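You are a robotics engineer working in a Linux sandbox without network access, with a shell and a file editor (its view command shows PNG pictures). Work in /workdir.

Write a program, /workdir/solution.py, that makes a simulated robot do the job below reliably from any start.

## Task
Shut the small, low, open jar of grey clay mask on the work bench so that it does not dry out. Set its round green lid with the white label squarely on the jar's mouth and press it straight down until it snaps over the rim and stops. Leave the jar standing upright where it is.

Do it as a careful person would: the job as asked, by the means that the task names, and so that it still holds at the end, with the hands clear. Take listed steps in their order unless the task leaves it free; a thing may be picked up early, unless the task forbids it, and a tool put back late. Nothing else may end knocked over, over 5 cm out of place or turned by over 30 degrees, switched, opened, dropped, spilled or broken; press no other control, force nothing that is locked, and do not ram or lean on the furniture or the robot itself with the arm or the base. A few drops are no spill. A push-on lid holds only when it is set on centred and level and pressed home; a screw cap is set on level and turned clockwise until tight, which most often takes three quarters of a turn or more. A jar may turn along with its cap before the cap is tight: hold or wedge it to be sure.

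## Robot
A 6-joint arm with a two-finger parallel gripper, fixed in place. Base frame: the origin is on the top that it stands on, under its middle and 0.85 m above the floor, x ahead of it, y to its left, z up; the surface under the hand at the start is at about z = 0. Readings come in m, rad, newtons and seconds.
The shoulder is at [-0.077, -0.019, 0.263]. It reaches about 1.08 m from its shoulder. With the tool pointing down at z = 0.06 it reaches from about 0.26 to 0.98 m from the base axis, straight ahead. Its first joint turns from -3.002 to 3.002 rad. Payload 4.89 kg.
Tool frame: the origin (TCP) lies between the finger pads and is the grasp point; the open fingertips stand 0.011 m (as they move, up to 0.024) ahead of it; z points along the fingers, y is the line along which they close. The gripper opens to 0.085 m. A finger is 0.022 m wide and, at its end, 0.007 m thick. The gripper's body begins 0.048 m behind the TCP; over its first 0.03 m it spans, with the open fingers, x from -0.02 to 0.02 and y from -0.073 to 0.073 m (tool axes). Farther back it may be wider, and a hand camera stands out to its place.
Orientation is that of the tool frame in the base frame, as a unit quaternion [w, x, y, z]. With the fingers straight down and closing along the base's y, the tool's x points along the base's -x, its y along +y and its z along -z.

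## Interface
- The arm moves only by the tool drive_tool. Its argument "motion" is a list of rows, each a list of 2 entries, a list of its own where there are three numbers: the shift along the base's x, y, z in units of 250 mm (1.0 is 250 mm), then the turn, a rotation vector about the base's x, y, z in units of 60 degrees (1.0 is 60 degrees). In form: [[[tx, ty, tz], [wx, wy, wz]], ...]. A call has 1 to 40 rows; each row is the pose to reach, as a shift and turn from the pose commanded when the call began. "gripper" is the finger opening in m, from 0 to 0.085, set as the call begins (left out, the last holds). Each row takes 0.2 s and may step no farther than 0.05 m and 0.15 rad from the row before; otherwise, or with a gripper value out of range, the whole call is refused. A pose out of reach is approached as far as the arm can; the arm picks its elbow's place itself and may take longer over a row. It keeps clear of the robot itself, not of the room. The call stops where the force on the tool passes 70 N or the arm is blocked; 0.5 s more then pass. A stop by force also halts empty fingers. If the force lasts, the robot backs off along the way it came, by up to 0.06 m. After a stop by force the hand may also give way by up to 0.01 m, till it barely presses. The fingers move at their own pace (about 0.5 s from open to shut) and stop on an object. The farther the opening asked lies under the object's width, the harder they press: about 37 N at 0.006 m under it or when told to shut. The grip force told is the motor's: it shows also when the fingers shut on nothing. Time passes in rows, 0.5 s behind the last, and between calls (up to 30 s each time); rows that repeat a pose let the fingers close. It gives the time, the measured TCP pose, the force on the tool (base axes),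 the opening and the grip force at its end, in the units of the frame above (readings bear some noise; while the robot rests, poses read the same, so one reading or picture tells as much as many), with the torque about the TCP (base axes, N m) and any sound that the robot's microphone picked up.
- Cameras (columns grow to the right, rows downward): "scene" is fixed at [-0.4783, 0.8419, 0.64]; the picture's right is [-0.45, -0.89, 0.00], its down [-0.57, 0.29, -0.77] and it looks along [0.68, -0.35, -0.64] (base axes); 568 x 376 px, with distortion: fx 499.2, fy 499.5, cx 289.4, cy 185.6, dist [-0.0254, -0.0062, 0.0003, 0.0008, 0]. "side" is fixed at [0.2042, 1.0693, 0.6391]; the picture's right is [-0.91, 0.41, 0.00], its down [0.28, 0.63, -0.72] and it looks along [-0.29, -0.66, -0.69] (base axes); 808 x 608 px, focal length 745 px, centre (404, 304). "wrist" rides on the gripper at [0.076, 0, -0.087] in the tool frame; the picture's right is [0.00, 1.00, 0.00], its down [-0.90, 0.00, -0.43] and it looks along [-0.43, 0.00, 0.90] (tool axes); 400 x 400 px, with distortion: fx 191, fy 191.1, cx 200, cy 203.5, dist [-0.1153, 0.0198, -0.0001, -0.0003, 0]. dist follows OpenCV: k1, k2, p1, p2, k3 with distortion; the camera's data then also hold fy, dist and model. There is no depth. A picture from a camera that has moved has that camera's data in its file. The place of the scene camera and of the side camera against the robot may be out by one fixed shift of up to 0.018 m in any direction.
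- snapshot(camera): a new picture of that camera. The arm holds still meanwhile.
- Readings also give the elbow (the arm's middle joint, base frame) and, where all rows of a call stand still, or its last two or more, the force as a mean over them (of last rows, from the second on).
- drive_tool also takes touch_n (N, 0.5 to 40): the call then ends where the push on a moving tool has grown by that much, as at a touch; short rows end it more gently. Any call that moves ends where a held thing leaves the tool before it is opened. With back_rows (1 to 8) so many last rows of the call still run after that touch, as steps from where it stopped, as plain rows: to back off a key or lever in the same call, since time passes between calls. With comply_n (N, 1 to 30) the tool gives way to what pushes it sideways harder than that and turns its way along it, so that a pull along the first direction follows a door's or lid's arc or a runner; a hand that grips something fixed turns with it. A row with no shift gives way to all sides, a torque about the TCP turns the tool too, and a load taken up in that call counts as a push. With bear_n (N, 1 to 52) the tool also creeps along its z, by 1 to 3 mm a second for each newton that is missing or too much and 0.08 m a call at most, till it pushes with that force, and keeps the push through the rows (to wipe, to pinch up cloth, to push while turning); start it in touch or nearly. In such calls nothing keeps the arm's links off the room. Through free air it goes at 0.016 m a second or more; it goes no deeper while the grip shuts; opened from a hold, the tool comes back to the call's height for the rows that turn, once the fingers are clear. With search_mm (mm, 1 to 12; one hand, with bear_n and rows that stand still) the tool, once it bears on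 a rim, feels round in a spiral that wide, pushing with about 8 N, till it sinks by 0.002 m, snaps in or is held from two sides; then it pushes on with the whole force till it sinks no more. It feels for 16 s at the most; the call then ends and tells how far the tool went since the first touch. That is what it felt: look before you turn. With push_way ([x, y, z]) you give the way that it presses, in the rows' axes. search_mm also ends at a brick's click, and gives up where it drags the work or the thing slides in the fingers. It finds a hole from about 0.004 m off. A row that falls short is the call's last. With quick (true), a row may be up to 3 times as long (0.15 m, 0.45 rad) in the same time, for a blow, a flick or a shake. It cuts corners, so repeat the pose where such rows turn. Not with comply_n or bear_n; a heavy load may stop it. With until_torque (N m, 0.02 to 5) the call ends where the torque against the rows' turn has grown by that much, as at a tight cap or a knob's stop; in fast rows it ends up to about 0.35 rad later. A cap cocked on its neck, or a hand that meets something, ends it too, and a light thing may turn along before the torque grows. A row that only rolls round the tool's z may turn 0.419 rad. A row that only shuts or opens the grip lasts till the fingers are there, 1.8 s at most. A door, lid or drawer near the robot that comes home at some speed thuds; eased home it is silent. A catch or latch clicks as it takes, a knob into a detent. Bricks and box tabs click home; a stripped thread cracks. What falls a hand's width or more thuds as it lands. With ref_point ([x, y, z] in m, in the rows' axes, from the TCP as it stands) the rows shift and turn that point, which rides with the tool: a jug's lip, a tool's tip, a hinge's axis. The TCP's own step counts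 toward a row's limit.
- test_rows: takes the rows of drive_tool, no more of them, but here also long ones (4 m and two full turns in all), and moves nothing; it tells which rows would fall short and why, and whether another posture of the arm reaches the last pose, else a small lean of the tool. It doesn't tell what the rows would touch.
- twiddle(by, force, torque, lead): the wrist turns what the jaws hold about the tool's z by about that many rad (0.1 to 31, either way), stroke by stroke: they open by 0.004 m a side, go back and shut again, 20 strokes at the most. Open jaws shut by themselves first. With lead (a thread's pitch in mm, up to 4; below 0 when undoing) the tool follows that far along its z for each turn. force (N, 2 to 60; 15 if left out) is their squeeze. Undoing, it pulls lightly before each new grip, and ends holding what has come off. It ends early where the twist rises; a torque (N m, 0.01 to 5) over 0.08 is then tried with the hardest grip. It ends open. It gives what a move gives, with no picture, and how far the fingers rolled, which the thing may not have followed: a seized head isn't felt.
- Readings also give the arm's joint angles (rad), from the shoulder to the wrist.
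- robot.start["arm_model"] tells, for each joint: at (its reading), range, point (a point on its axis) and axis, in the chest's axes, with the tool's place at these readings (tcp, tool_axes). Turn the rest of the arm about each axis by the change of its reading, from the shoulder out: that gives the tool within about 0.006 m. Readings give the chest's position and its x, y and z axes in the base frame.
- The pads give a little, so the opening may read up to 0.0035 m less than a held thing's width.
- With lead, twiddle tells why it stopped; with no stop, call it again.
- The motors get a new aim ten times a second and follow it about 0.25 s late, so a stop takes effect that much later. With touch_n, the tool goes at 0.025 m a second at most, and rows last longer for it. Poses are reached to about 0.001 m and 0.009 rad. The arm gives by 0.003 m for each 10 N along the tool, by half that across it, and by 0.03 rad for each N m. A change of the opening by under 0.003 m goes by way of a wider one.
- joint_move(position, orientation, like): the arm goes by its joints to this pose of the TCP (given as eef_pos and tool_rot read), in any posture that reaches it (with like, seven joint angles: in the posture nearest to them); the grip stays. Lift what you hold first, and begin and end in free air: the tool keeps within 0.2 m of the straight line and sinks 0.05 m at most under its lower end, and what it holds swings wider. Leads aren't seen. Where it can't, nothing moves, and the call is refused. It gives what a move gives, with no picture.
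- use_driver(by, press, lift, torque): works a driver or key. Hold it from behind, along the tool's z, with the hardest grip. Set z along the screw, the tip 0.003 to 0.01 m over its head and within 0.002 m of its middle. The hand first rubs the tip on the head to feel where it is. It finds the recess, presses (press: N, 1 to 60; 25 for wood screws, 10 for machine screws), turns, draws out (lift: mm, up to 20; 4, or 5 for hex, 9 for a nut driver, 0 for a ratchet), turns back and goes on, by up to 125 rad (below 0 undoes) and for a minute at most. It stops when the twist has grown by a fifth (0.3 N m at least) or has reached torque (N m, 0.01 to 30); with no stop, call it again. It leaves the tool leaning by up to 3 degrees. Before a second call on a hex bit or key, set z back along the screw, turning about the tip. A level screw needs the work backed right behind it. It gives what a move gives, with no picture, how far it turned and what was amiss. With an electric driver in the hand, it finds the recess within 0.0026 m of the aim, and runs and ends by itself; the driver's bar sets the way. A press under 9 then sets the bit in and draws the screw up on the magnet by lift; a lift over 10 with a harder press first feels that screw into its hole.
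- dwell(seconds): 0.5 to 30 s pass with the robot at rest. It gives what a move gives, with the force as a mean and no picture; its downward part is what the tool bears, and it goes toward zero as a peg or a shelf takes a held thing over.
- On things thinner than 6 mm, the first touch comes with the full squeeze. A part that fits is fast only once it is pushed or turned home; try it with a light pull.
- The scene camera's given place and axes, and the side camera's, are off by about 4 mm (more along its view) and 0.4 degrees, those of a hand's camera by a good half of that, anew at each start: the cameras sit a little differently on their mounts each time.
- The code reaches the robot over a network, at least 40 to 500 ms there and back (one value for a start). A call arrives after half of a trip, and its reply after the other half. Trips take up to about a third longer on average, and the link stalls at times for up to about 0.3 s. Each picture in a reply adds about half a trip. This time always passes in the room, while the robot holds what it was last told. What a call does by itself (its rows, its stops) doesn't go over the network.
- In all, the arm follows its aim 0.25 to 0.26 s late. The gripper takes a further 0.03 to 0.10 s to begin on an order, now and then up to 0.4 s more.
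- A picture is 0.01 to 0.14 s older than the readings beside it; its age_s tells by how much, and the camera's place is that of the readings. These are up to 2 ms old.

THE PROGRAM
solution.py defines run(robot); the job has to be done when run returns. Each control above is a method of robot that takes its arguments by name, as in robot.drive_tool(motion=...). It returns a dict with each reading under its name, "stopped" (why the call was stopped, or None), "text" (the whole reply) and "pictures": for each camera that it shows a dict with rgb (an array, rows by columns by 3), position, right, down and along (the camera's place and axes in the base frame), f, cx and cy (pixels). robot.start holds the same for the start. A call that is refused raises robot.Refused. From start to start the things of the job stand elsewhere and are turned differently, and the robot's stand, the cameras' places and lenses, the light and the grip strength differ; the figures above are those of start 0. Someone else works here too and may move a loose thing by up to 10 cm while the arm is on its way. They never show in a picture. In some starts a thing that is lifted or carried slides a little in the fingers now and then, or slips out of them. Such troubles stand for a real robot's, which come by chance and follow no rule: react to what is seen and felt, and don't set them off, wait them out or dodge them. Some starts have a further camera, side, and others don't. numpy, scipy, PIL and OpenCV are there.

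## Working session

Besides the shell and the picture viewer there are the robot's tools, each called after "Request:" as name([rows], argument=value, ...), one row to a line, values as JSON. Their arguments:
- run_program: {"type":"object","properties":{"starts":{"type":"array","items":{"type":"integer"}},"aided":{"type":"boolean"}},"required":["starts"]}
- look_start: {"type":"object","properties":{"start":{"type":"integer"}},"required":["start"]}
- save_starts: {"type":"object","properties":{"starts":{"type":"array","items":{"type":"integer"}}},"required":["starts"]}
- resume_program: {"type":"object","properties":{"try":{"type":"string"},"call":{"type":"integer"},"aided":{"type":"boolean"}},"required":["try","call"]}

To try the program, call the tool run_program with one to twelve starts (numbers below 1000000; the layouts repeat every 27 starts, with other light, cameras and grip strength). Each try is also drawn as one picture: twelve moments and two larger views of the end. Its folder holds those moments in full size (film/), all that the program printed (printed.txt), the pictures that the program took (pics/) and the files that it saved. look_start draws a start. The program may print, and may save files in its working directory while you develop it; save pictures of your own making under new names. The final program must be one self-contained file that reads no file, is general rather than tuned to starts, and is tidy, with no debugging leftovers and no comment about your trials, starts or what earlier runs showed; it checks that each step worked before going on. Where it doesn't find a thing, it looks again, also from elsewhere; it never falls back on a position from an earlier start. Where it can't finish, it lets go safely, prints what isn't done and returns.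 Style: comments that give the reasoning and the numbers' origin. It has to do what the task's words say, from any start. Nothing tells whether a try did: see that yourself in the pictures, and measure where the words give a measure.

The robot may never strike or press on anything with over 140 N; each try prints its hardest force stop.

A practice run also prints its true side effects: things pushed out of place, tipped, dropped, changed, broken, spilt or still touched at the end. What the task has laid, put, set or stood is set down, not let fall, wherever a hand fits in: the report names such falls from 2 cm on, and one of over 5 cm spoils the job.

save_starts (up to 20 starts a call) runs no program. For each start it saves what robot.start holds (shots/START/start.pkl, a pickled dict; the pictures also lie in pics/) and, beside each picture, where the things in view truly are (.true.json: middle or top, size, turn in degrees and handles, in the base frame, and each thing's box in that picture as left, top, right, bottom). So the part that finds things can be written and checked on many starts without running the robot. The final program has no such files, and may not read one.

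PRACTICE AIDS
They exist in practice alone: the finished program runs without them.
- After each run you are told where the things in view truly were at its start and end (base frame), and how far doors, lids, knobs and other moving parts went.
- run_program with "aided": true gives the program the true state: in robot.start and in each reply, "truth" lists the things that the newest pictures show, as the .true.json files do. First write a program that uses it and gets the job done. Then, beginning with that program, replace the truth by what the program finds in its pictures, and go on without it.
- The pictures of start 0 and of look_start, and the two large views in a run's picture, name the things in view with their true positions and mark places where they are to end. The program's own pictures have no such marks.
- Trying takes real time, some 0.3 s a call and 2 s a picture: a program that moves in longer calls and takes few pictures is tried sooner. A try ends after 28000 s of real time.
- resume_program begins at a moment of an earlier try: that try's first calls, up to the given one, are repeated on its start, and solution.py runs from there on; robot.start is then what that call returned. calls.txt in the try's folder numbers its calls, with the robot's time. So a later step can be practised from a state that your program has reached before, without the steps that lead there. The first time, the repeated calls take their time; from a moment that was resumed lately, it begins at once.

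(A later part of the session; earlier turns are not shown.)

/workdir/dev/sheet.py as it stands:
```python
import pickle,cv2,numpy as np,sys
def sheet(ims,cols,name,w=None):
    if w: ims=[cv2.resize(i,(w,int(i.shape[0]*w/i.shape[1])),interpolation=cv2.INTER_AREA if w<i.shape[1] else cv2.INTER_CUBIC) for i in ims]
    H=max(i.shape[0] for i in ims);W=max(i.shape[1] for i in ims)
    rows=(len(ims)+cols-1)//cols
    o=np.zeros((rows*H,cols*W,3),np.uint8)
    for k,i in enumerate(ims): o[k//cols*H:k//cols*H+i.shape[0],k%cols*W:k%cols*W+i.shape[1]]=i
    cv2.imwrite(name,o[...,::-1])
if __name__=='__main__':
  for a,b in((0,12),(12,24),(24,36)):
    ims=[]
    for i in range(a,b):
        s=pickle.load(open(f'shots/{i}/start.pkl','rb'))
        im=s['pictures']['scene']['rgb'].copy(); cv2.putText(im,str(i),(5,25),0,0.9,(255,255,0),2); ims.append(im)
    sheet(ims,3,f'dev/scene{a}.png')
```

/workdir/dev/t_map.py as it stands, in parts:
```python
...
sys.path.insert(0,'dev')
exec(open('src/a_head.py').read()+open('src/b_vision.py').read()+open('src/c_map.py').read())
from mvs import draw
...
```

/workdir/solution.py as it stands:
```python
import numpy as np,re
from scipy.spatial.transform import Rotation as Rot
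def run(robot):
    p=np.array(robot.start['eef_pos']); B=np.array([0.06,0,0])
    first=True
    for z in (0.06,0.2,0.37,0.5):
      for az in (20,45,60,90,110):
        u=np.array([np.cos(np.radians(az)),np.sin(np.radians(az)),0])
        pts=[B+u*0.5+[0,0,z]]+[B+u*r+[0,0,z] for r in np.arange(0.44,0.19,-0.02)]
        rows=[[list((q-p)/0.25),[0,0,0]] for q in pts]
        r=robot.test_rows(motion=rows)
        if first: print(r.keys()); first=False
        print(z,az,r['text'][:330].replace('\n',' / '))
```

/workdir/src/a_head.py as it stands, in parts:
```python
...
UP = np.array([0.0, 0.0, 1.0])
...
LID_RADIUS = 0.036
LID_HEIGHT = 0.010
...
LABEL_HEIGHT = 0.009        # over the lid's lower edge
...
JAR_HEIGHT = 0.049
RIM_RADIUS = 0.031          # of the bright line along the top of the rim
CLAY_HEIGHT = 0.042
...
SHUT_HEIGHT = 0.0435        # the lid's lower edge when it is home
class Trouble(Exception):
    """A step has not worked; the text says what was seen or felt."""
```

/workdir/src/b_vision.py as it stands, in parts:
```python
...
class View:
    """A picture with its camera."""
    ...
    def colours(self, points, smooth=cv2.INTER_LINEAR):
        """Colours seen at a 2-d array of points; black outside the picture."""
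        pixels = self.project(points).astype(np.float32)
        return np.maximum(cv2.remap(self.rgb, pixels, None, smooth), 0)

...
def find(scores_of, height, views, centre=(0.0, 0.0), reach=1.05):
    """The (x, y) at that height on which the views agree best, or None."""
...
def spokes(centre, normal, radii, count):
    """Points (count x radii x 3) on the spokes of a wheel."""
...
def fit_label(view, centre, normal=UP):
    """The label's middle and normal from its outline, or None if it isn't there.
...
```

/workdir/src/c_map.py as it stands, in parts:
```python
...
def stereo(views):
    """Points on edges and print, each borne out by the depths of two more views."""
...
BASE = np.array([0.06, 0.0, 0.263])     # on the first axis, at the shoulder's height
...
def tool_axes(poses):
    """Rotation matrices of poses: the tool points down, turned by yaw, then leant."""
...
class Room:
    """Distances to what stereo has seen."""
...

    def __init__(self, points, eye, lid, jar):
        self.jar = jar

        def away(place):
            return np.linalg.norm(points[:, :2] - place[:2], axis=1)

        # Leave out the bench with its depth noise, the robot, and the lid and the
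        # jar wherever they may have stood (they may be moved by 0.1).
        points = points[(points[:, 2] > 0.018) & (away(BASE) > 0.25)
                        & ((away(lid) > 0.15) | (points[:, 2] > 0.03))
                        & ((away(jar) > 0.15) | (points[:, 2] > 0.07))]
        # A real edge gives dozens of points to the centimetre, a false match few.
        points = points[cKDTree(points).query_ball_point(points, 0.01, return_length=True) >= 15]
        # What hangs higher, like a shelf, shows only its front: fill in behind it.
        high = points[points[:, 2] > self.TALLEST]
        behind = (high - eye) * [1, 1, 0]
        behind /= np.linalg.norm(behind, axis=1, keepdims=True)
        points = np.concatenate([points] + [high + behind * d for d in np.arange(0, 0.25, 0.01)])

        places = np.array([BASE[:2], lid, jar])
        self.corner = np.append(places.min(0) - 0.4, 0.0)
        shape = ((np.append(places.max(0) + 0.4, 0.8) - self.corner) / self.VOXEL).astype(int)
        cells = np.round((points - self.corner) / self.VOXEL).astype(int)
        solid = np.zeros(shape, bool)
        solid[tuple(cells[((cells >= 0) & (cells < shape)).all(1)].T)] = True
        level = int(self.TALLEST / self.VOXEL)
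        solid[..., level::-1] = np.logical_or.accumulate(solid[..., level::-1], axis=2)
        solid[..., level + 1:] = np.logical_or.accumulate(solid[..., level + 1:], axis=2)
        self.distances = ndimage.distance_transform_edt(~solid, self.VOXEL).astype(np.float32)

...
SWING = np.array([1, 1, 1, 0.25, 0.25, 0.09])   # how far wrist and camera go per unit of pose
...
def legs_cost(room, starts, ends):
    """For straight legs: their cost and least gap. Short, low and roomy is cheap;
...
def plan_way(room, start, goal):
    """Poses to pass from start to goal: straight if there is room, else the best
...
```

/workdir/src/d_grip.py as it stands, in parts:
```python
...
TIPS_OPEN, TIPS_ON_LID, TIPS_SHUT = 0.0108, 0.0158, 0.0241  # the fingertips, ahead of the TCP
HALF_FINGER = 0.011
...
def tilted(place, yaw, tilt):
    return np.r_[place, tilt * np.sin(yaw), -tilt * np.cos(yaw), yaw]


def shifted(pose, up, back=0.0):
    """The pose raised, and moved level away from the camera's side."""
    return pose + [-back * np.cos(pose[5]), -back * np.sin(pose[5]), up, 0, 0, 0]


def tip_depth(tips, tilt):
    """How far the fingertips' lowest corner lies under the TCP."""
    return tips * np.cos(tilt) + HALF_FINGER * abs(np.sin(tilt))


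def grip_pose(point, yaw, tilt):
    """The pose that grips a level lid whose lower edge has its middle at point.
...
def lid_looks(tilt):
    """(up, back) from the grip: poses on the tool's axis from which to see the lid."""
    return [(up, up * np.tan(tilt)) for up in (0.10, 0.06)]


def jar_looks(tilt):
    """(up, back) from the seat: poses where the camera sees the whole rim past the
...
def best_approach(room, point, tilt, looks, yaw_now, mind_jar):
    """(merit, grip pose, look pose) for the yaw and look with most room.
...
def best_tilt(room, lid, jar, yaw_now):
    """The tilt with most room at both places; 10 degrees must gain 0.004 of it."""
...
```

View /workdir/dev/c.png

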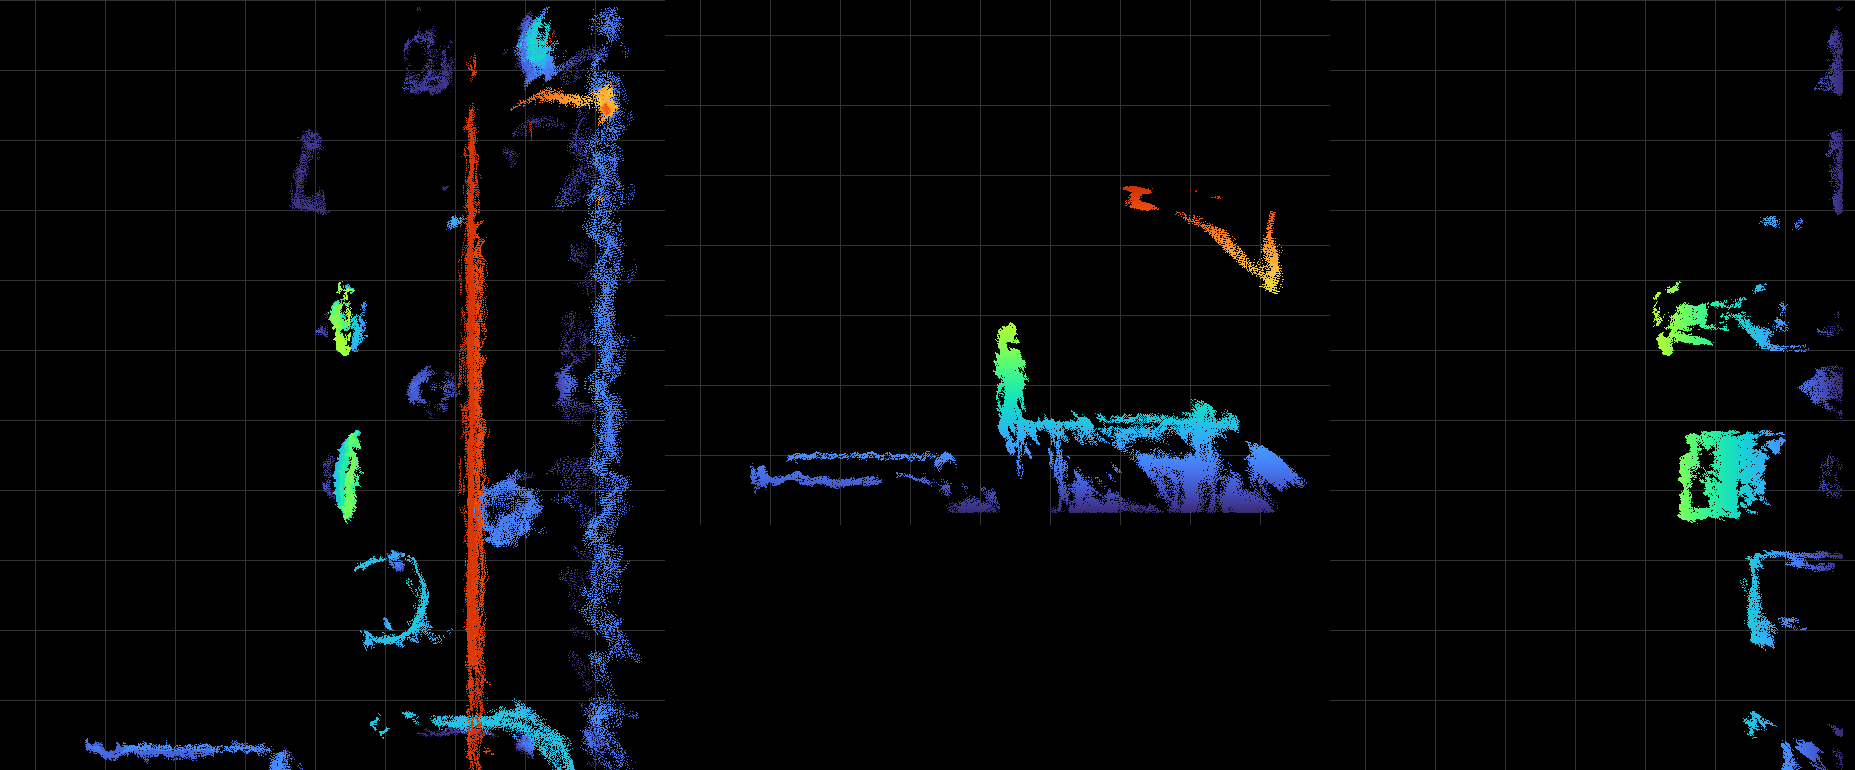

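```bash
cd /workdir; python3 - <<'E'
p='src/c_map.py'; s=open(p).read()
a=s.index("    def __init__(self, points, eye, lid, jar):"); b=s.index("        # A real edge gives dozens")
s=s[:a]+'''    def __init__(self, points, eye, lids, jars):
        """lids and jars list all places where these were seen, the present one last."""
        self.jar = jars[-1]

        def beside(places, gap):
            return cKDTree(np.array(places)[:, :2]).query(points[:, :2])[0] > gap

        # Leave out the bench, the robot, the lid and the jar, with their depth noise.
        points = points[(points[:, 2] > 0.018) & beside([BASE], 0.25)
                        & (beside(lids, 0.055) | (points[:, 2] > 0.05))
                        & (beside(jars, 0.055) | (points[:, 2] > 0.11))]
'''+s[b:]
s=s.replace("places = np.array([BASE[:2], lid, jar])","places = np.array([BASE[:2], lids[-1][:2], self.jar])")
open(p,'w').write(s)
p='src/b_vision.py'; s=open(p).read()
s=s.rstrip('\n')+'''


def fit_rim(view, guess):
    return None


'''
open(p,'w').write(s)
E
cat > src/e_job.py <<'E'
# ---------------------------------------------------------------- the arm

OPEN = 0.085
STILL = [[0.0, 0.0, 0.0], [0.0, 0.0, 0.0]]


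def row(shift, turn=np.zeros(3)):
    return [(np.asarray(shift) / 0.25).tolist(), (turn / np.radians(60)).tolist()]


class Arm:
    """The robot's calls in terms of poses, with heights counted from the bench."""

    def __init__(self, robot):
        self.robot = robot
        self.reading = robot.start
        self.bench = 0.0        # the bench's z in the base frame, as felt
        self.eye_error = 0.0    # how much higher the hand camera sits than it says
        self.holding = False
        self.snapped = False

    @property
    def place(self):
        return np.array(self.reading["eef_pos"]) - self.bench * UP

    @property
    def axes(self):
        return Rotation.from_quat(np.roll(self.reading["tool_rot"], -1)).as_matrix()

    @property
    def pose(self):
        joints = self.reading["joint angles"]
        return pose_of(self.place, self.axes, joints[0] + np.pi - joints[-1])

    def view(self, camera="wrist"):
        picture = self.robot.snapshot(camera=camera)["pictures"][camera]
        return View(picture, camera == "wrist", self.eye_error - self.bench)

    def views(self):
        return [self.view(camera) for camera in self.robot.start["pictures"]]

    def drive(self, rows, **options):
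        self.reading = self.robot.drive_tool(motion=rows, **options)
        self.snapped |= "snap" in str(self.reading.get("heard"))
        if self.holding and self.reading["opening"] < 2 * LID_RADIUS - 0.008:
            self.holding = False
            raise Trouble("the lid has slipped out of the fingers")

    def grip(self, opening):
        self.holding = False
        self.drive([STILL] * 4, gripper=opening)

    def move(self, goal, step=0.045):
        """Go straight to a pose. Starting and stopping softly keeps the arm on the line."""
        start = self.pose
        turn = np.linalg.norm((goal - start)[3:])
        count = int(np.pi / 2 * max(np.linalg.norm((goal - start) * SWING) / step, turn / 0.11)) + 2
        if count > 40 or turn > 2.5:
            self.move((start + goal) / 2, step)
            return self.move(goal, step)
        shares = (1 - np.cos(np.linspace(0, np.pi, count + 1)[1:, None])) / 2
        poses = start + (goal - start) * shares
        turns = Rotation.from_matrix(tool_axes(poses) @ self.axes.T).as_rotvec()
        self.drive([row(pose[:3] - start[:3], turn) for pose, turn in zip(poses, turns)])
        if np.linalg.norm((self.pose - goal) * SWING) > 0.015:
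            raise Trouble(f"the arm fell short of a pose ({self.reading['stopped']})")

    def nudge(self, shift, **options):
        """A slow shift. The hand's turn is left alone, since each change of it
        takes up the joints' play anew."""
        count = int(np.linalg.norm(shift) / 0.005) + 1
        self.drive([row(shift * (k + 1) / count) for k in range(count)], **options)

    def feel_down(self, depth):
        """Go down by depth at most; True if something was touched."""
        self.nudge(-depth * UP, touch_n=3)
        return self.reading["stopped"] is not None

    def push_down(self, force, **options):
        self.drive([STILL] * 10, bear_n=force, push_way=[0, 0, -1], **options)


def pose_of(place, axes, yaw_near):
    """The pose with these tool axes, its yaw within half a turn of yaw_near."""
    lean = np.cross(-UP, axes[:, 2])
    lean /= np.sinc(np.arccos(np.clip(-axes[2, 2], -1, 1)) / np.pi)
    x, y, _ = Rotation.from_rotvec(-lean).apply(axes[:, 0])
    yaw = yaw_near + (np.arctan2(y, x) - yaw_near + np.pi) % (2 * np.pi) - np.pi
    return np.r_[place, lean[:2], yaw]


# ---------------------------------------------------------------- the job

OVER_ALL = 0.35     # a TCP height that clears bottles and pouches, which are under 0.3


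class Job:

    def __init__(self, robot):
        self.arm = Arm(robot)
        self.lids = []      # where the middle of the lid's lower edge was seen lying
        self.jars = []      # where the jar's axis was seen
        self.room = None
        self.tilt = 0.0
        self.held = None    # the lid's lower middle and its normal, in tool axes

    # -- finding things

    def sight(self, views):
        """Note where these views show the lid and the jar; tell which were seen."""
        lid = find(lid_scores, LID_HEIGHT, views)
        jar = find(jar_scores, CLAY_HEIGHT, views)
        if lid is not None:
            self.lids.append(np.append(lid, 0.0))
        if jar is not None:
            self.jars.append(jar)
        return lid is not None, jar is not None

    def first_look(self):
        """Find the lid, and leave the hand high over the things on the bench."""
        arm = self.arm
        self.sight([View(picture, camera == "wrist")
                    for camera, picture in arm.robot.start["pictures"].items()])
        # What hangs over the bench is not yet known, so draw in while rising.
        inward = (BASE - arm.place)[:2]
        arm.move(np.r_[arm.place[:2] + 0.04 * inward / np.linalg.norm(inward) * (np.linalg.norm(inward) > 0.38),
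                       OVER_ALL, arm.pose[3:]])
        heading = np.arctan2(*-inward[::-1])
        for turn in np.arange(0.5, 2.1, 0.5):
            if self.lids or self.sight(arm.views())[0]:
                return
            arm.move(self.survey_pose(heading + turn, 0.5, 0.0, 0.4, 0.0))
        raise Trouble("the lid is nowhere to be seen")

    @staticmethod
    def survey_pose(heading, out, left, height, tilt):
        way = np.array([np.cos(heading), np.sin(heading)])
        place = BASE[:2] + out * way + left * np.array([-way[1], way[0]])
        return tilted([*place, height], heading + np.pi / 2, tilt)

    def survey(self):
        """Two rows of pictures along the left edge of the work: one looking down,
        one looking right, where the arm's wrist hangs. The rows zigzag, since stereo
        is blind to edges that run along the camera's way."""
        arm = self.arm
        heading = max(np.arctan2(*(place[:2] - BASE[:2])[::-1])
                      for place in self.lids[-1:] + self.jars[-1:])
        outs = np.linspace(0.44, 0.75, 7)
        tracks = ([self.survey_pose(heading, out, 0.04 * (-1) ** (k // 2), 0.38 + 0.06 * (k % 2), -0.2)
                   for k, out in enumerate(outs[::-1])],
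                  [self.survey_pose(heading, out, -0.08, 0.52 + 0.07 * (k % 2), -0.95)
                   for k, out in enumerate(outs)])
        if self.room is not None:
            self.fly(tracks[0][0])
        rows = []
        for track in tracks:
            rows.append([])
            for pose in track:
                arm.move(pose)
                rows[-1].append(arm.view())
        arm.move(self.survey_pose(heading, 0.7, 0.0, OVER_ALL, 0.0))
        self.points = np.concatenate([stereo(views) for views in rows])
        self.eye = np.mean([view.position for view in rows[1]], 0)
        self.sight(rows[0] + rows[1])
        self.sight(arm.views())
        if not self.jars:
            raise Trouble("the jar is nowhere to be seen")
        self.redraw_map()

    def redraw_map(self):
        self.room = Room(self.points, self.eye, self.lids, self.jars)

    def fly(self, goal):
        """Go to a pose round all that the map shows; slowly where it is narrow."""
        for corner in plan_way(self.room, self.arm.pose, goal):
            gap = legs_cost(self.room, self.arm.pose[None], corner[None])[1][0]
            self.arm.move(corner, np.clip(gap, 0.015, 0.045))

    def see_lid(self, view):
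        """The lid's lower middle and normal, where it lies on the bench or on the jar."""
        for height in (0.0, JAR_HEIGHT):
            place = find(lid_scores, height + LID_HEIGHT, [view], self.lids[-1][:2], 0.25)
            label = place is not None and fit_label(view, np.append(place, height + LABEL_HEIGHT))
            if label:
                return label[0] - LABEL_HEIGHT * label[1], label[1]
        raise Trouble("the lid is not where it was last seen")

    def see_held_lid(self, view):
        """Measure anew how the lid sits in the fingers, as it may slide."""
        arm = self.arm
        middle, normal = arm.place + arm.axes @ self.held[0], arm.axes @ self.held[1]
        label = fit_label(view, middle + LABEL_HEIGHT * normal, normal)
        if label is None:
            raise Trouble("the lid's label is not to be seen between the fingers")
        self.keep_hold(label[0] - LABEL_HEIGHT * label[1], label[1])

    def keep_hold(self, middle, normal):
        self.held = self.arm.axes.T @ (middle - self.arm.place), self.arm.axes.T @ normal
        print("  held", (self.held[0] * 1000).round(1), np.degrees(normal[:2]).round(1))

    @property
    def lid_in_hand(self):
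        return self.arm.place + self.arm.axes @ self.held[0]

    # -- the steps

    def approach_jar(self):
        seat = np.append(self.jars[-1], SHUT_HEIGHT)
        _, low, look = best_approach(self.room, seat, self.tilt, jar_looks(self.tilt),
                                     self.arm.pose[5], False)
        if low is None:
            raise Trouble("the map shows no room for this grip at the jar")
        return low, look

    def go_to_lid(self):
        """Bring the open hand over the lid, following it if it is moved."""
        arm = self.arm
        for _ in range(5):
            lid = self.lids[-1]
            self.tilt = best_tilt(self.room, lid, self.jars[-1], arm.pose[5])
            _, low, look = best_approach(self.room, lid, self.tilt, lid_looks(self.tilt),
                                         self.approach_jar()[0][5], lid[2] < 0.02)
            print("  tilt", np.degrees(self.tilt).round(), low.round(3))
            self.fly(look)
            for up in (0.035, 0.02):
                middle, normal = self.see_lid(arm.view())
                self.lids.append(middle * [1, 1, middle[2] > 0.02])
                if np.linalg.norm(self.lids[-1] - lid) > 0.015:
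                    break
                arm.move(shifted(grip_pose(self.lids[-1], low[5], self.tilt), up))
            else:
                return
            print("The lid lies elsewhere now.")
        raise Trouble("the lid does not stay put")

    def pick_up(self):
        arm = self.arm
        middle, normal = self.see_lid(arm.view())
        on_bench = middle[2] < 0.02
        grip = grip_pose(middle * [1, 1, not on_bench], arm.pose[5], self.tilt)
        arm.nudge((grip[:3] - arm.place) * [1, 1, 0])
        if on_bench:
            # Feel for the bench, then leave room for the tips' advance as they close.
            depth = tip_depth(TIPS_OPEN, self.tilt)
            touched = arm.feel_down(arm.place[2] - depth + 0.006)
            print("  bench", arm.place[2] - depth)
            if not touched or abs(arm.place[2] - depth) > 0.005:
                arm.nudge(0.03 * UP)
                raise Trouble("the fingertips did not meet the bench beside the lid")
            arm.bench += arm.place[2] - depth
        arm.nudge((grip[2] - arm.place[2]) * UP)
        arm.grip(0.0)
        # The pads give by up to 0.0035.
        if not -0.005 < arm.reading["opening"] - 2 * LID_RADIUS < 0.002:
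            raise Trouble("the fingers did not close on the lid's edge")
        arm.holding = True
        middle, normal = self.see_lid(arm.view())
        if on_bench:
            # Here the lid's height is known, which shows the camera's error in height.
            arm.eye_error -= middle[2]
            middle[2] = 0.0
        print("  eye", arm.eye_error, "grip z", arm.place[2] - grip[2], arm.reading["opening"])
        self.keep_hold(middle, normal)
        arm.move(shifted(arm.pose, 0.045), 0.02)

    def go_to_jar(self):
        """Carry the lid to where the rim can be measured, following the jar if it is moved."""
        arm = self.arm
        for _ in range(5):
            self.fly(self.approach_jar()[1])
            view = arm.view()
            self.see_held_lid(view)
            rim = fit_rim(view, self.jars[-1])
            if rim is not None:
                self.jars.append(rim)
                return
            jar = find(jar_scores, CLAY_HEIGHT, arm.views(), self.jars[-1], 0.2)
            if jar is None:
                break
            print("The jar stands elsewhere now.")
            self.jars.append(jar)
            self.redraw_map()
        raise Trouble("the jar is not where it was last seen")

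    def centre_lid(self, height):
        """Bring the lid's lower middle on to the jar's axis, to within 0.0004."""
        for _ in range(4):
            shift = np.append(self.jars[-1], height) - self.lid_in_hand
            if np.linalg.norm(shift * [1, 1, 0.3]) < 0.0004:
                break
            self.arm.nudge(shift)

    def set_on(self):
        """Lower the lid on to the rim and push; True if it has gone over the rim."""
        arm = self.arm
        self.go_to_jar()
        arm.move(arm.pose + [*np.append(self.jars[-1], JAR_HEIGHT + 0.025) - self.lid_in_hand, 0, 0, 0], 0.02)
        self.see_held_lid(arm.view())
        self.centre_lid(JAR_HEIGHT + 0.010)
        self.centre_lid(JAR_HEIGHT + 0.003)
        print("  before", ((self.lid_in_hand - [*self.jars[-1], 0]) * 1000).round(1))
        touched = arm.feel_down(self.lid_in_hand[2] - SHUT_HEIGHT + 0.004)
        print("  touch", touched, ((self.lid_in_hand - [*self.jars[-1], 0]) * 1000).round(1), arm.reading["wrist_torque"])
        if touched:
            arm.push_down(18)
            print("  push", ((self.lid_in_hand - [*self.jars[-1], 0]) * 1000).round(1), arm.reading["contact_force"], arm.snapped)
        if touched and (arm.snapped or self.lid_in_hand[2] < SHUT_HEIGHT + 0.0025):
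            self.lids.append(np.append(self.jars[-1], SHUT_HEIGHT))
            arm.grip(OPEN)
            arm.move(shifted(arm.pose, 0.035), 0.02)
            return True
        arm.move(shifted(arm.pose, 0.035), 0.02)
        return False

    def press_home(self):
        arm = self.arm
        middle, normal = self.see_lid(arm.view())
        print("  lid", ((middle - [*self.jars[-1], 0]) * 1000).round(1), np.degrees(normal[:2]).round(1))
        arm.grip(0.0)
        depth = tip_depth(TIPS_SHUT, self.tilt)
        corner = arm.axes @ [-HALF_FINGER * np.sign(self.tilt), 0, TIPS_SHUT]
        arm.nudge((middle - arm.place - corner) * [1, 1, 0])
        arm.feel_down(arm.place[2] - depth - SHUT_HEIGHT - 0.004)
        print("  top", arm.place[2] - depth)
        arm.push_down(30)
        print("  top", arm.place[2] - depth, arm.reading["contact_force"], arm.snapped)
        arm.move(shifted(arm.pose, 0.02), 0.02)
        arm.grip(OPEN)
        middle, normal = self.see_lid(arm.view())
        print("  lid", ((middle - [*self.jars[-1], 0]) * 1000).round(1), np.degrees(normal[:2]).round(1))


def run(robot):
    job = Job(robot)
    job.first_look()
    job.survey()
    job.go_to_lid()
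    job.pick_up()
    for _ in range(3):
        if job.set_on():
            job.press_home()
            return
E
cat > dev/footer.py <<'E'


# ---- development only
import pickle, traceback
class _Rec:
    def __init__(s, r):
        s._r = r; s.start = r.start; s.Refused = r.Refused; s.log = [dict(r.start)]
    def __getattr__(s, n):
        f = getattr(s._r, n)
        def g(**k):
            r = f(**k); e = dict(r); e['call'] = n; e['args'] = k
            e['stack'] = [x.name for x in traceback.extract_stack()[:-1]][-5:]
            if _JOB: e['state'] = (_JOB[0].arm.eye_error, _JOB[0].arm.bench, _JOB[0].jars[-1:], _JOB[0].lids[-1:], _JOB[0].held, _JOB[0].tilt)
            s.log.append(e)
            if r.get('heard') or (r.get('stopped') and 'changed by as much' not in r['stopped']): print('   #', len(s.log) - 1, r.get('heard'), r.get('stopped'))
            return r
        return g
_JOB = []
_init = Job.__init__
def _init2(s, r):
    _init(s, r); _JOB[:] = [s]
Job.__init__ = _init2
_run = run
def run(robot):
    global REC
    REC = r = _Rec(robot)
    try:
        _run(r)
    except Exception:
        print(traceback.format_exc()[-500:])
    finally:
        pickle.dump(r.log, open('log.pkl', 'wb'))
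        if hasattr(_JOB[0], 'points'): pickle.dump((_JOB[0].points.astype('f4'), _JOB[0].eye, _JOB[0].lids, _JOB[0].jars), open('cloud.pkl', 'wb'))
E
cat > dev/truthrim.py <<'E'
def fit_rim(view, guess):
    for e in REC.log[::-1]:
        for t in e.get('truth', []):
            if t['name'] == 'clay mask jar':
                c = np.array(t['centre'][:2])
                return c if np.linalg.norm(c - guess) < 0.015 else None
E
cat > dev/mk.sh <<'E'
cd /workdir; cat src/a_head.py src/b_vision.py src/c_map.py src/d_grip.py src/e_job.py "$@" > solution.py; python3 -c "import solution" && wc -l solution.py
E
sh dev/mk.sh dev/footer.py dev/truthrim.py
```

```text
924 solution.py
```

Request:
run_program(starts=[0,3,7], aided=true)

```text
start 0: the program ran to its end; ended at 103 s after 71 calls; force stops 0; side effects: none; picture: runs/008_start0/film.png
truly, at the start (base frame, m): clay mask jar middle [0.04, 0.659, 0.025], turned -40.0 degrees
truly, at the end (base frame, m): clay mask jar middle [0.04, 0.661, 0.025], turned -39.0 degrees; lid middle [0.04, 0.661, 0.048], turned -92.0 degrees; middle bench drawer middle [0.072, 0.63, -0.138], slid to 0.0 (shut 0.0, open 0.34); open refill pouch middle [0.25, 0.57, 0.126], turned 82.0 degrees; spray bottle middle [0.24, 0.8, 0.119], turned -90.0 degrees; trigger middle [0.24, 0.766, 0.238], turned to -0.0 degrees (shut 0.0, open 19.0); spray nozzle middle [0.24, 0.752, 0.27], turned to 90.0 degrees (shut 0.0, open 90.0); spray head middle [0.24, 0.799, 0.149], turned -90.0 degrees; measuring jug middle [0.29, 0.38, 0.073], turned -120.0 degrees; scouring sponge middle [0.21, 1.0, 0.015]; vial cap middle [0.42, 0.746, 0.054], turned -90.0 degrees; oil vial middle [0.42, 0.746, 0.029], turned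 -90.0 degrees
truly, parts that move: spray nozzle turns from 0 (shut) to 90 (open) degrees: 90 at the start, 90 to 90 on the way, 90 at the end; trigger turns from 0 (shut) to 19 (open) degrees: -0 at the start, -0 to -0 on the way, -0 at the end; shower gel bottle flip lid turns from 0 (shut) to 150 (open) degrees: -0 at the start, -0 to -0 on the way, -0 at the end; junior shampoo bottle flip lid turns from 0 (shut) to 150 (open) degrees: -0 at the start, -0 to -0 on the way, -0 at the end; middle bench drawer slides from 0 (shut) to 340 (open) mm: 0 at the start, 0 to 0 on the way, 0 at the end
  tilt 0.0 [0.021 0.82  0.017 0.    0.    3.261]
  bench 0.0001999999999999988
  eye 9.444398958935105e-05 grip z 0.0002999999999999982 0.0711
  held [-0.7 -0.3 17.1] [-0.6 -0.4]
  held [-1.  -0.2 16.8] [-0.5  0.1]
  held [-0.8 -0.5 17. ] [-0.2 -0.1]
  before [-0.2  0.3 51.9]
  touch True [-0.2  0.3 48.9] [-0.09, -0.01, -0.01]
   # 61 snap None
  push [ 1.   1.1 42.6] [0.2, -3.9, 17.1] True
  lid [ 0.6  0.8 43.6] [-0.5 -0.1]
  top 0.052500000000000005
  top 0.0518 [0.2, -8.2, 31.7] True
  lid [ 0.6  2.1 43.7] [-0.2 -0.1]

start 3: the program ran to its end; ended at 104 s after 71 calls; force stops 0; side effects: none; picture: runs/008_start3/film.png
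truly, at the start (base frame, m): clay mask jar middle [0.109, 0.501, 0.025], turned 65.0 degrees; open refill pouch middle [0.25, 0.57, 0.126], turned 82.0 degrees; spray nozzle middle [0.24, 0.752, 0.27], turned to 90.0 degrees (shut 0.0, open 90.0); measuring jug middle [0.29, 0.38, 0.073], turned -120.0 degrees
truly, at the end (base frame, m): clay mask jar middle [0.11, 0.504, 0.025], turned 66.0 degrees; lid middle [0.11, 0.504, 0.048], turned -90.0 degrees; open refill pouch middle [0.25, 0.57, 0.126], turned 82.0 degrees; measuring jug middle [0.29, 0.38, 0.073], turned -120.0 degrees; middle bench drawer middle [0.072, 0.63, -0.138], slid to 0.0 (shut 0.0, open 0.34); spray bottle middle [0.24, 0.8, 0.119], turned -90.0 degrees; trigger middle [0.24, 0.766, 0.238], turned to -0.0 degrees (shut 0.0, open 19.0); spray nozzle middle [0.24, 0.752, 0.27], turned to 90.0 degrees (shut 0.0, open 90.0); vial cap middle [0.42, 0.662, 0.054], turned -90.0 degrees; oil vial middle [0.42, 0.662, 0.029], turned -90.0 degrees; plastic tumbler middle [0.47, 0.52, 0.046], turned -90.0 degrees; spray head middle [0.24, 0.799, 0.149], turned -90.0 degrees; bottle brush middle [0.175, 0.05, 0.032], turned -88.0 degrees
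truly, parts that move: spray nozzle turns from 0 (shut) to 90 (open) degrees: 90 at the start, 90 to 90 on the way, 90 at the end; trigger turns from 0 (shut) to 19 (open) degrees: -0 at the start, -0 to -0 on the way, -0 at the end; shower gel bottle flip lid turns from 0 (shut) to 150 (open) degrees: -0 at the start, -0 to -0 on the way, -0 at the end; junior shampoo bottle flip lid turns from 0 (shut) to 150 (open) degrees: -0 at the start, -0 to -0 on the way, -0 at the end; middle bench drawer slides from 0 (shut) to 340 (open) mm: 0 at the start, 0 to 0 on the way, 0 at the end; right bench drawer slides from 0 (shut) to 340 (open) mm: 0 at the start, 0 to 0 on the way, 0 at the end
  tilt 0.0 [0.021 0.818 0.017 0.    0.    1.91 ]
  bench 9.99999999999994e-05
  eye 0.00045954988436231956 grip z -3.469446951953614e-18 0.0719
  held [-0.8 -0.2 16.8] [0.1 0.4]
  held [-0.9  0.3 16.8] [-0.3  0.5]
  held [-0.6 -0.2 16.7] [-0.   0.3]
  before [ 1.1 -0.1 52.1]
  touch True [ 0.8 -0.  49. ] [-0.01, 0.03, 0.0]
   # 61 snap None
  push [ 1.1  0.2 42.8] [-1.0, -3.4, 16.7] True
  lid [ 0.9  0.  43.4] [0.1 0.5]
  top 0.0527
  top 0.05210000000000001 [-2.3, -7.3, 29.6] True
  lid [ 1.7  0.8 43.5] [0.2 0.4]

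start 7: the program ran to its end; ended at 112 s after 69 calls; force stops 0; side effects: none; picture: runs/008_start7/film.png
truly, at the start (base frame, m): clay mask jar middle [0.752, 0.051, 0.025], turned -52.0 degrees; open refill pouch middle [0.37, -0.25, 0.126], turned -8.0 degrees; spray nozzle middle [0.552, -0.24, 0.27], turned to 90.0 degrees (shut 0.0, open 90.0); trigger middle [0.567, -0.24, 0.238], turned to -0.0 degrees (shut 0.0, open 19.0); spray head middle [0.6, -0.24, 0.149], turned -180.0 degrees; measuring jug middle [0.18, -0.29, 0.073], turned 150.0 degrees; plastic tumbler middle [0.32, -0.47, 0.046], turned -180.0 degrees; spray bottle middle [0.6, -0.24, 0.119], turned -180.0 degrees; vial cap middle [0.586, -0.42, 0.054], turned -180.0 degrees; oil vial middle [0.586, -0.42, 0.029], turned -180.0 degrees
truly, at the end (base frame, m): clay mask jar middle [0.753, 0.051, 0.025], turned -52.0 degrees; lid middle [0.753, 0.051, 0.048], turned 177.0 degrees; scouring sponge middle [0.8, -0.21, 0.015]; left bench drawer middle [0.957, -0.071, -0.138], slid to 0.0 (shut 0.0, open 0.34); spray bottle middle [0.6, -0.24, 0.119], turned -180.0 degrees; spray head middle [0.6, -0.24, 0.149], turned -180.0 degrees; trigger middle [0.567, -0.24, 0.238], turned to -0.0 degrees (shut 0.0, open 19.0); spray nozzle middle [0.552, -0.24, 0.27], turned to 90.0 degrees (shut 0.0, open 90.0); middle bench drawer middle [0.43, -0.071, -0.138], slid to 0.0 (shut 0.0, open 0.34)
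truly, parts that move: spray nozzle turns from 0 (shut) to 90 (open) degrees: 90 at the start, 90 to 90 on the way, 90 at the end; trigger turns from 0 (shut) to 19 (open) degrees: -0 at the start, -0 to -0 on the way, -0 at the end; middle bench drawer slides from 0 (shut) to 340 (open) mm: 0 at the start, 0 to 0 on the way, 0 at the end; left bench drawer slides from 0 (shut) to 340 (open) mm: 0 at the start, 0 to 0 on the way, 0 at the end
  tilt 0.0 [ 0.619 -0.018  0.017  0.     0.     2.809]
  bench 0.0
  eye 0.00025443801958147626 grip z 9.999999999999593e-05 0.0716
  held [ 0.3 -0.6 16.9] [-0.3  0.2]
  held [ 0.4 -1.  16.9] [-0.2  0.1]
  held [ 0.1 -0.3 17. ] [-0.2  0.1]
  before [-0.2 -0.3 52.3]
  touch True [ 0.1 -0.2 44.6] [-0.05, -0.05, 0.01]
   # 59 snap None
  push [ 1.  -0.1 43.3] [-3.2, -0.3, 17.1] True
  lid [ 0.2 -0.3 43.4] [-0.2  0.1]
  top 0.05310000000000001
  top 0.052000000000000005 [-5.1, 1.2, 30.2] True
  lid [ 0.8 -0.7 43.5] [-0.2  0.1]
```

```bash
cd /workdir; cat > dev/looks.py <<'E'
import sys,pickle,time,os,glob
sys.path.insert(0,'dev')
exec(''.join(open(f'src/{f}.py').read() for f in('a_head','b_vision')))
from sheet import sheet
def looks(runs):
    for run in runs:
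        L=pickle.load(open(f'{run}/log.pkl','rb'))
        for i,r in enumerate(L):
            if r.get('call')=='snapshot' and r['stack'][-2]=='go_to_jar':
                t=[t for t in r.get('truth',[]) if t['name']=='clay mask jar']
                st=r['state']
                yield run,i,View(r['pictures']['wrist'],True,st[0]-st[1]),(np.array(t[0]['centre']) if t else None),r
if __name__=='__main__':
    ims=[]
    for run,i,v,c,r in looks(sorted(sum((glob.glob(a) for a in sys.argv[1:]),[]))):
        if c is None: c=r['state'][2][0]
        s=np.arange(-0.05,0.05,0.00025); x,y=np.meshgrid(c[0]+s,c[1]+s)
        ims.append(v.rgb.astype(np.uint8))
        ims.append(np.clip(v.colours(np.stack([x,y,0*x+0.049],-1),cv2.INTER_CUBIC)*1.3,0,255).astype(np.uint8))
    sheet(ims,4,'dev/c.png')
E
python3 dev/looks.py 'runs/008*'
```

```text
(no output)
```

View /workdir/dev/c.png

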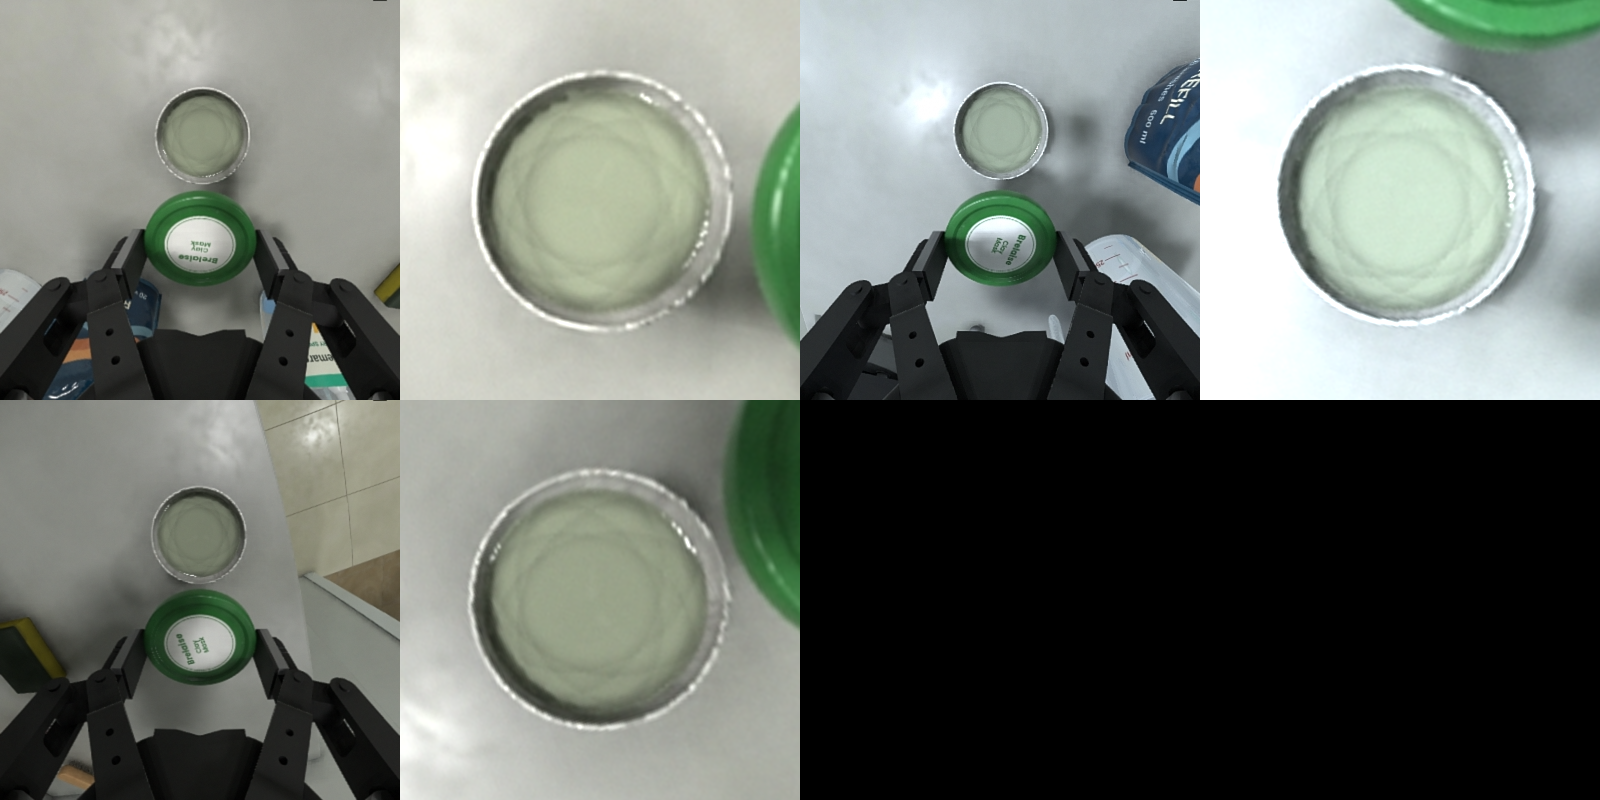

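```bash
cd /workdir; python3 - <<'E'
p='src/b_vision.py'; s=open(p).read()
a=s.index("def fit_rim")
s=s[:a]+'''def fit_rim(view, guess):
    """The (x, y) of the jar's rim, which shows as a thin bright ring, or None if
    there is none within 0.015 of the guess."""
    radii = RIM_RADIUS + np.arange(-0.004, 0.004, 0.0002)

    def ridges(centres, count):
        points = spokes(np.zeros(3), UP, radii, count) + np.c_[
            centres, np.full(len(centres), JAR_HEIGHT)][:, None, None]
        colours = view.colours(points.reshape(len(centres), -1, 3), cv2.INTER_CUBIC)
        bright = np.log(colours.mean(-1) + 10).reshape(points.shape[:-1])
        ridge = -ndimage.gaussian_filter1d(bright, 3, order=2, mode="nearest")
        return points[..., 14:-14, :2], ridge[..., 14:-14]

    # Capping the ridge's strength makes a whole faint ring beat a short glint.
    centres = guess + np.mgrid[-0.015:0.0151:0.001, -0.015:0.0151:0.001].reshape(2, -1).T
    centre = centres[np.minimum(ridges(centres, 36)[1].max(-1), 0.004).sum(1).argmax()]
    for _ in range(2):
        points, ridge = (values[0] for values in ridges(centre[None], 120))
        found = ridge.max(1) > 0.002
        if found.sum() < 60:
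            return None
        tops = points[found, ridge.argmax(1)[found]]
        fit = least_squares(lambda c: np.linalg.norm(tops - c[:2], axis=1) - c[2],
                            [*centre, RIM_RADIUS], loss="cauchy", f_scale=0.0002)
        centre = fit.x[:2]
    print("  rim r %.1f n %d" % (fit.x[2] * 1000, (abs(fit.fun) < 0.0004).sum()))
    return centre if (abs(fit.fun) < 0.0004).sum() >= 70 else None


'''
open(p,'w').write(s)
E
sed -i 's/^RIM_RADIUS = 0.031  /RIM_RADIUS = 0.0316 /' src/a_head.py
cat > dev/t_rim.py <<'E'
exec(open('dev/looks.py').read().split("if __name__")[0])
rng=np.random.default_rng(0)
for run,i,v,c,r in looks(sorted(sum((glob.glob(a) for a in sys.argv[1:]),[]))):
    if c is None: c=r['state'][2][0]
    for k in range(2):
        t=time.time(); f=fit_rim(v,c[:2]+rng.uniform(-.012,.012,2)); print(run,i,None if f is None else ((f-c[:2])*1000).round(2),round(time.time()-t,2))
    print('false:',[fit_rim(v,c[:2]+d) is None for d in ([.025,0],[0,.03],[-.05,0.02],[0.02,-0.06])])
E
python3 dev/t_rim.py 'runs/008*'
```

```text
  rim r 31.9 n 116
runs/008_start0 49 [0.47 0.16] 0.29
  rim r 31.9 n 116
runs/008_start0 49 [0.46 0.14] 0.16
false: [True, True, True, True]
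  rim r 32.0 n 120
runs/008_start3 49 [ 0.69 -1.31] 0.14
  rim r 31.9 n 102
runs/008_start3 49 [ 0.54 -1.52] 0.14
  rim r 31.5 n 49
  rim r 31.6 n 35
false: [True, True, True, True]
  rim r 32.0 n 117
runs/008_start7 49 [-0.48 -0.16] 0.15
  rim r 32.0 n 118
runs/008_start7 49 [-0.48 -0.17] 0.15
false: [True, True, True, True]
```

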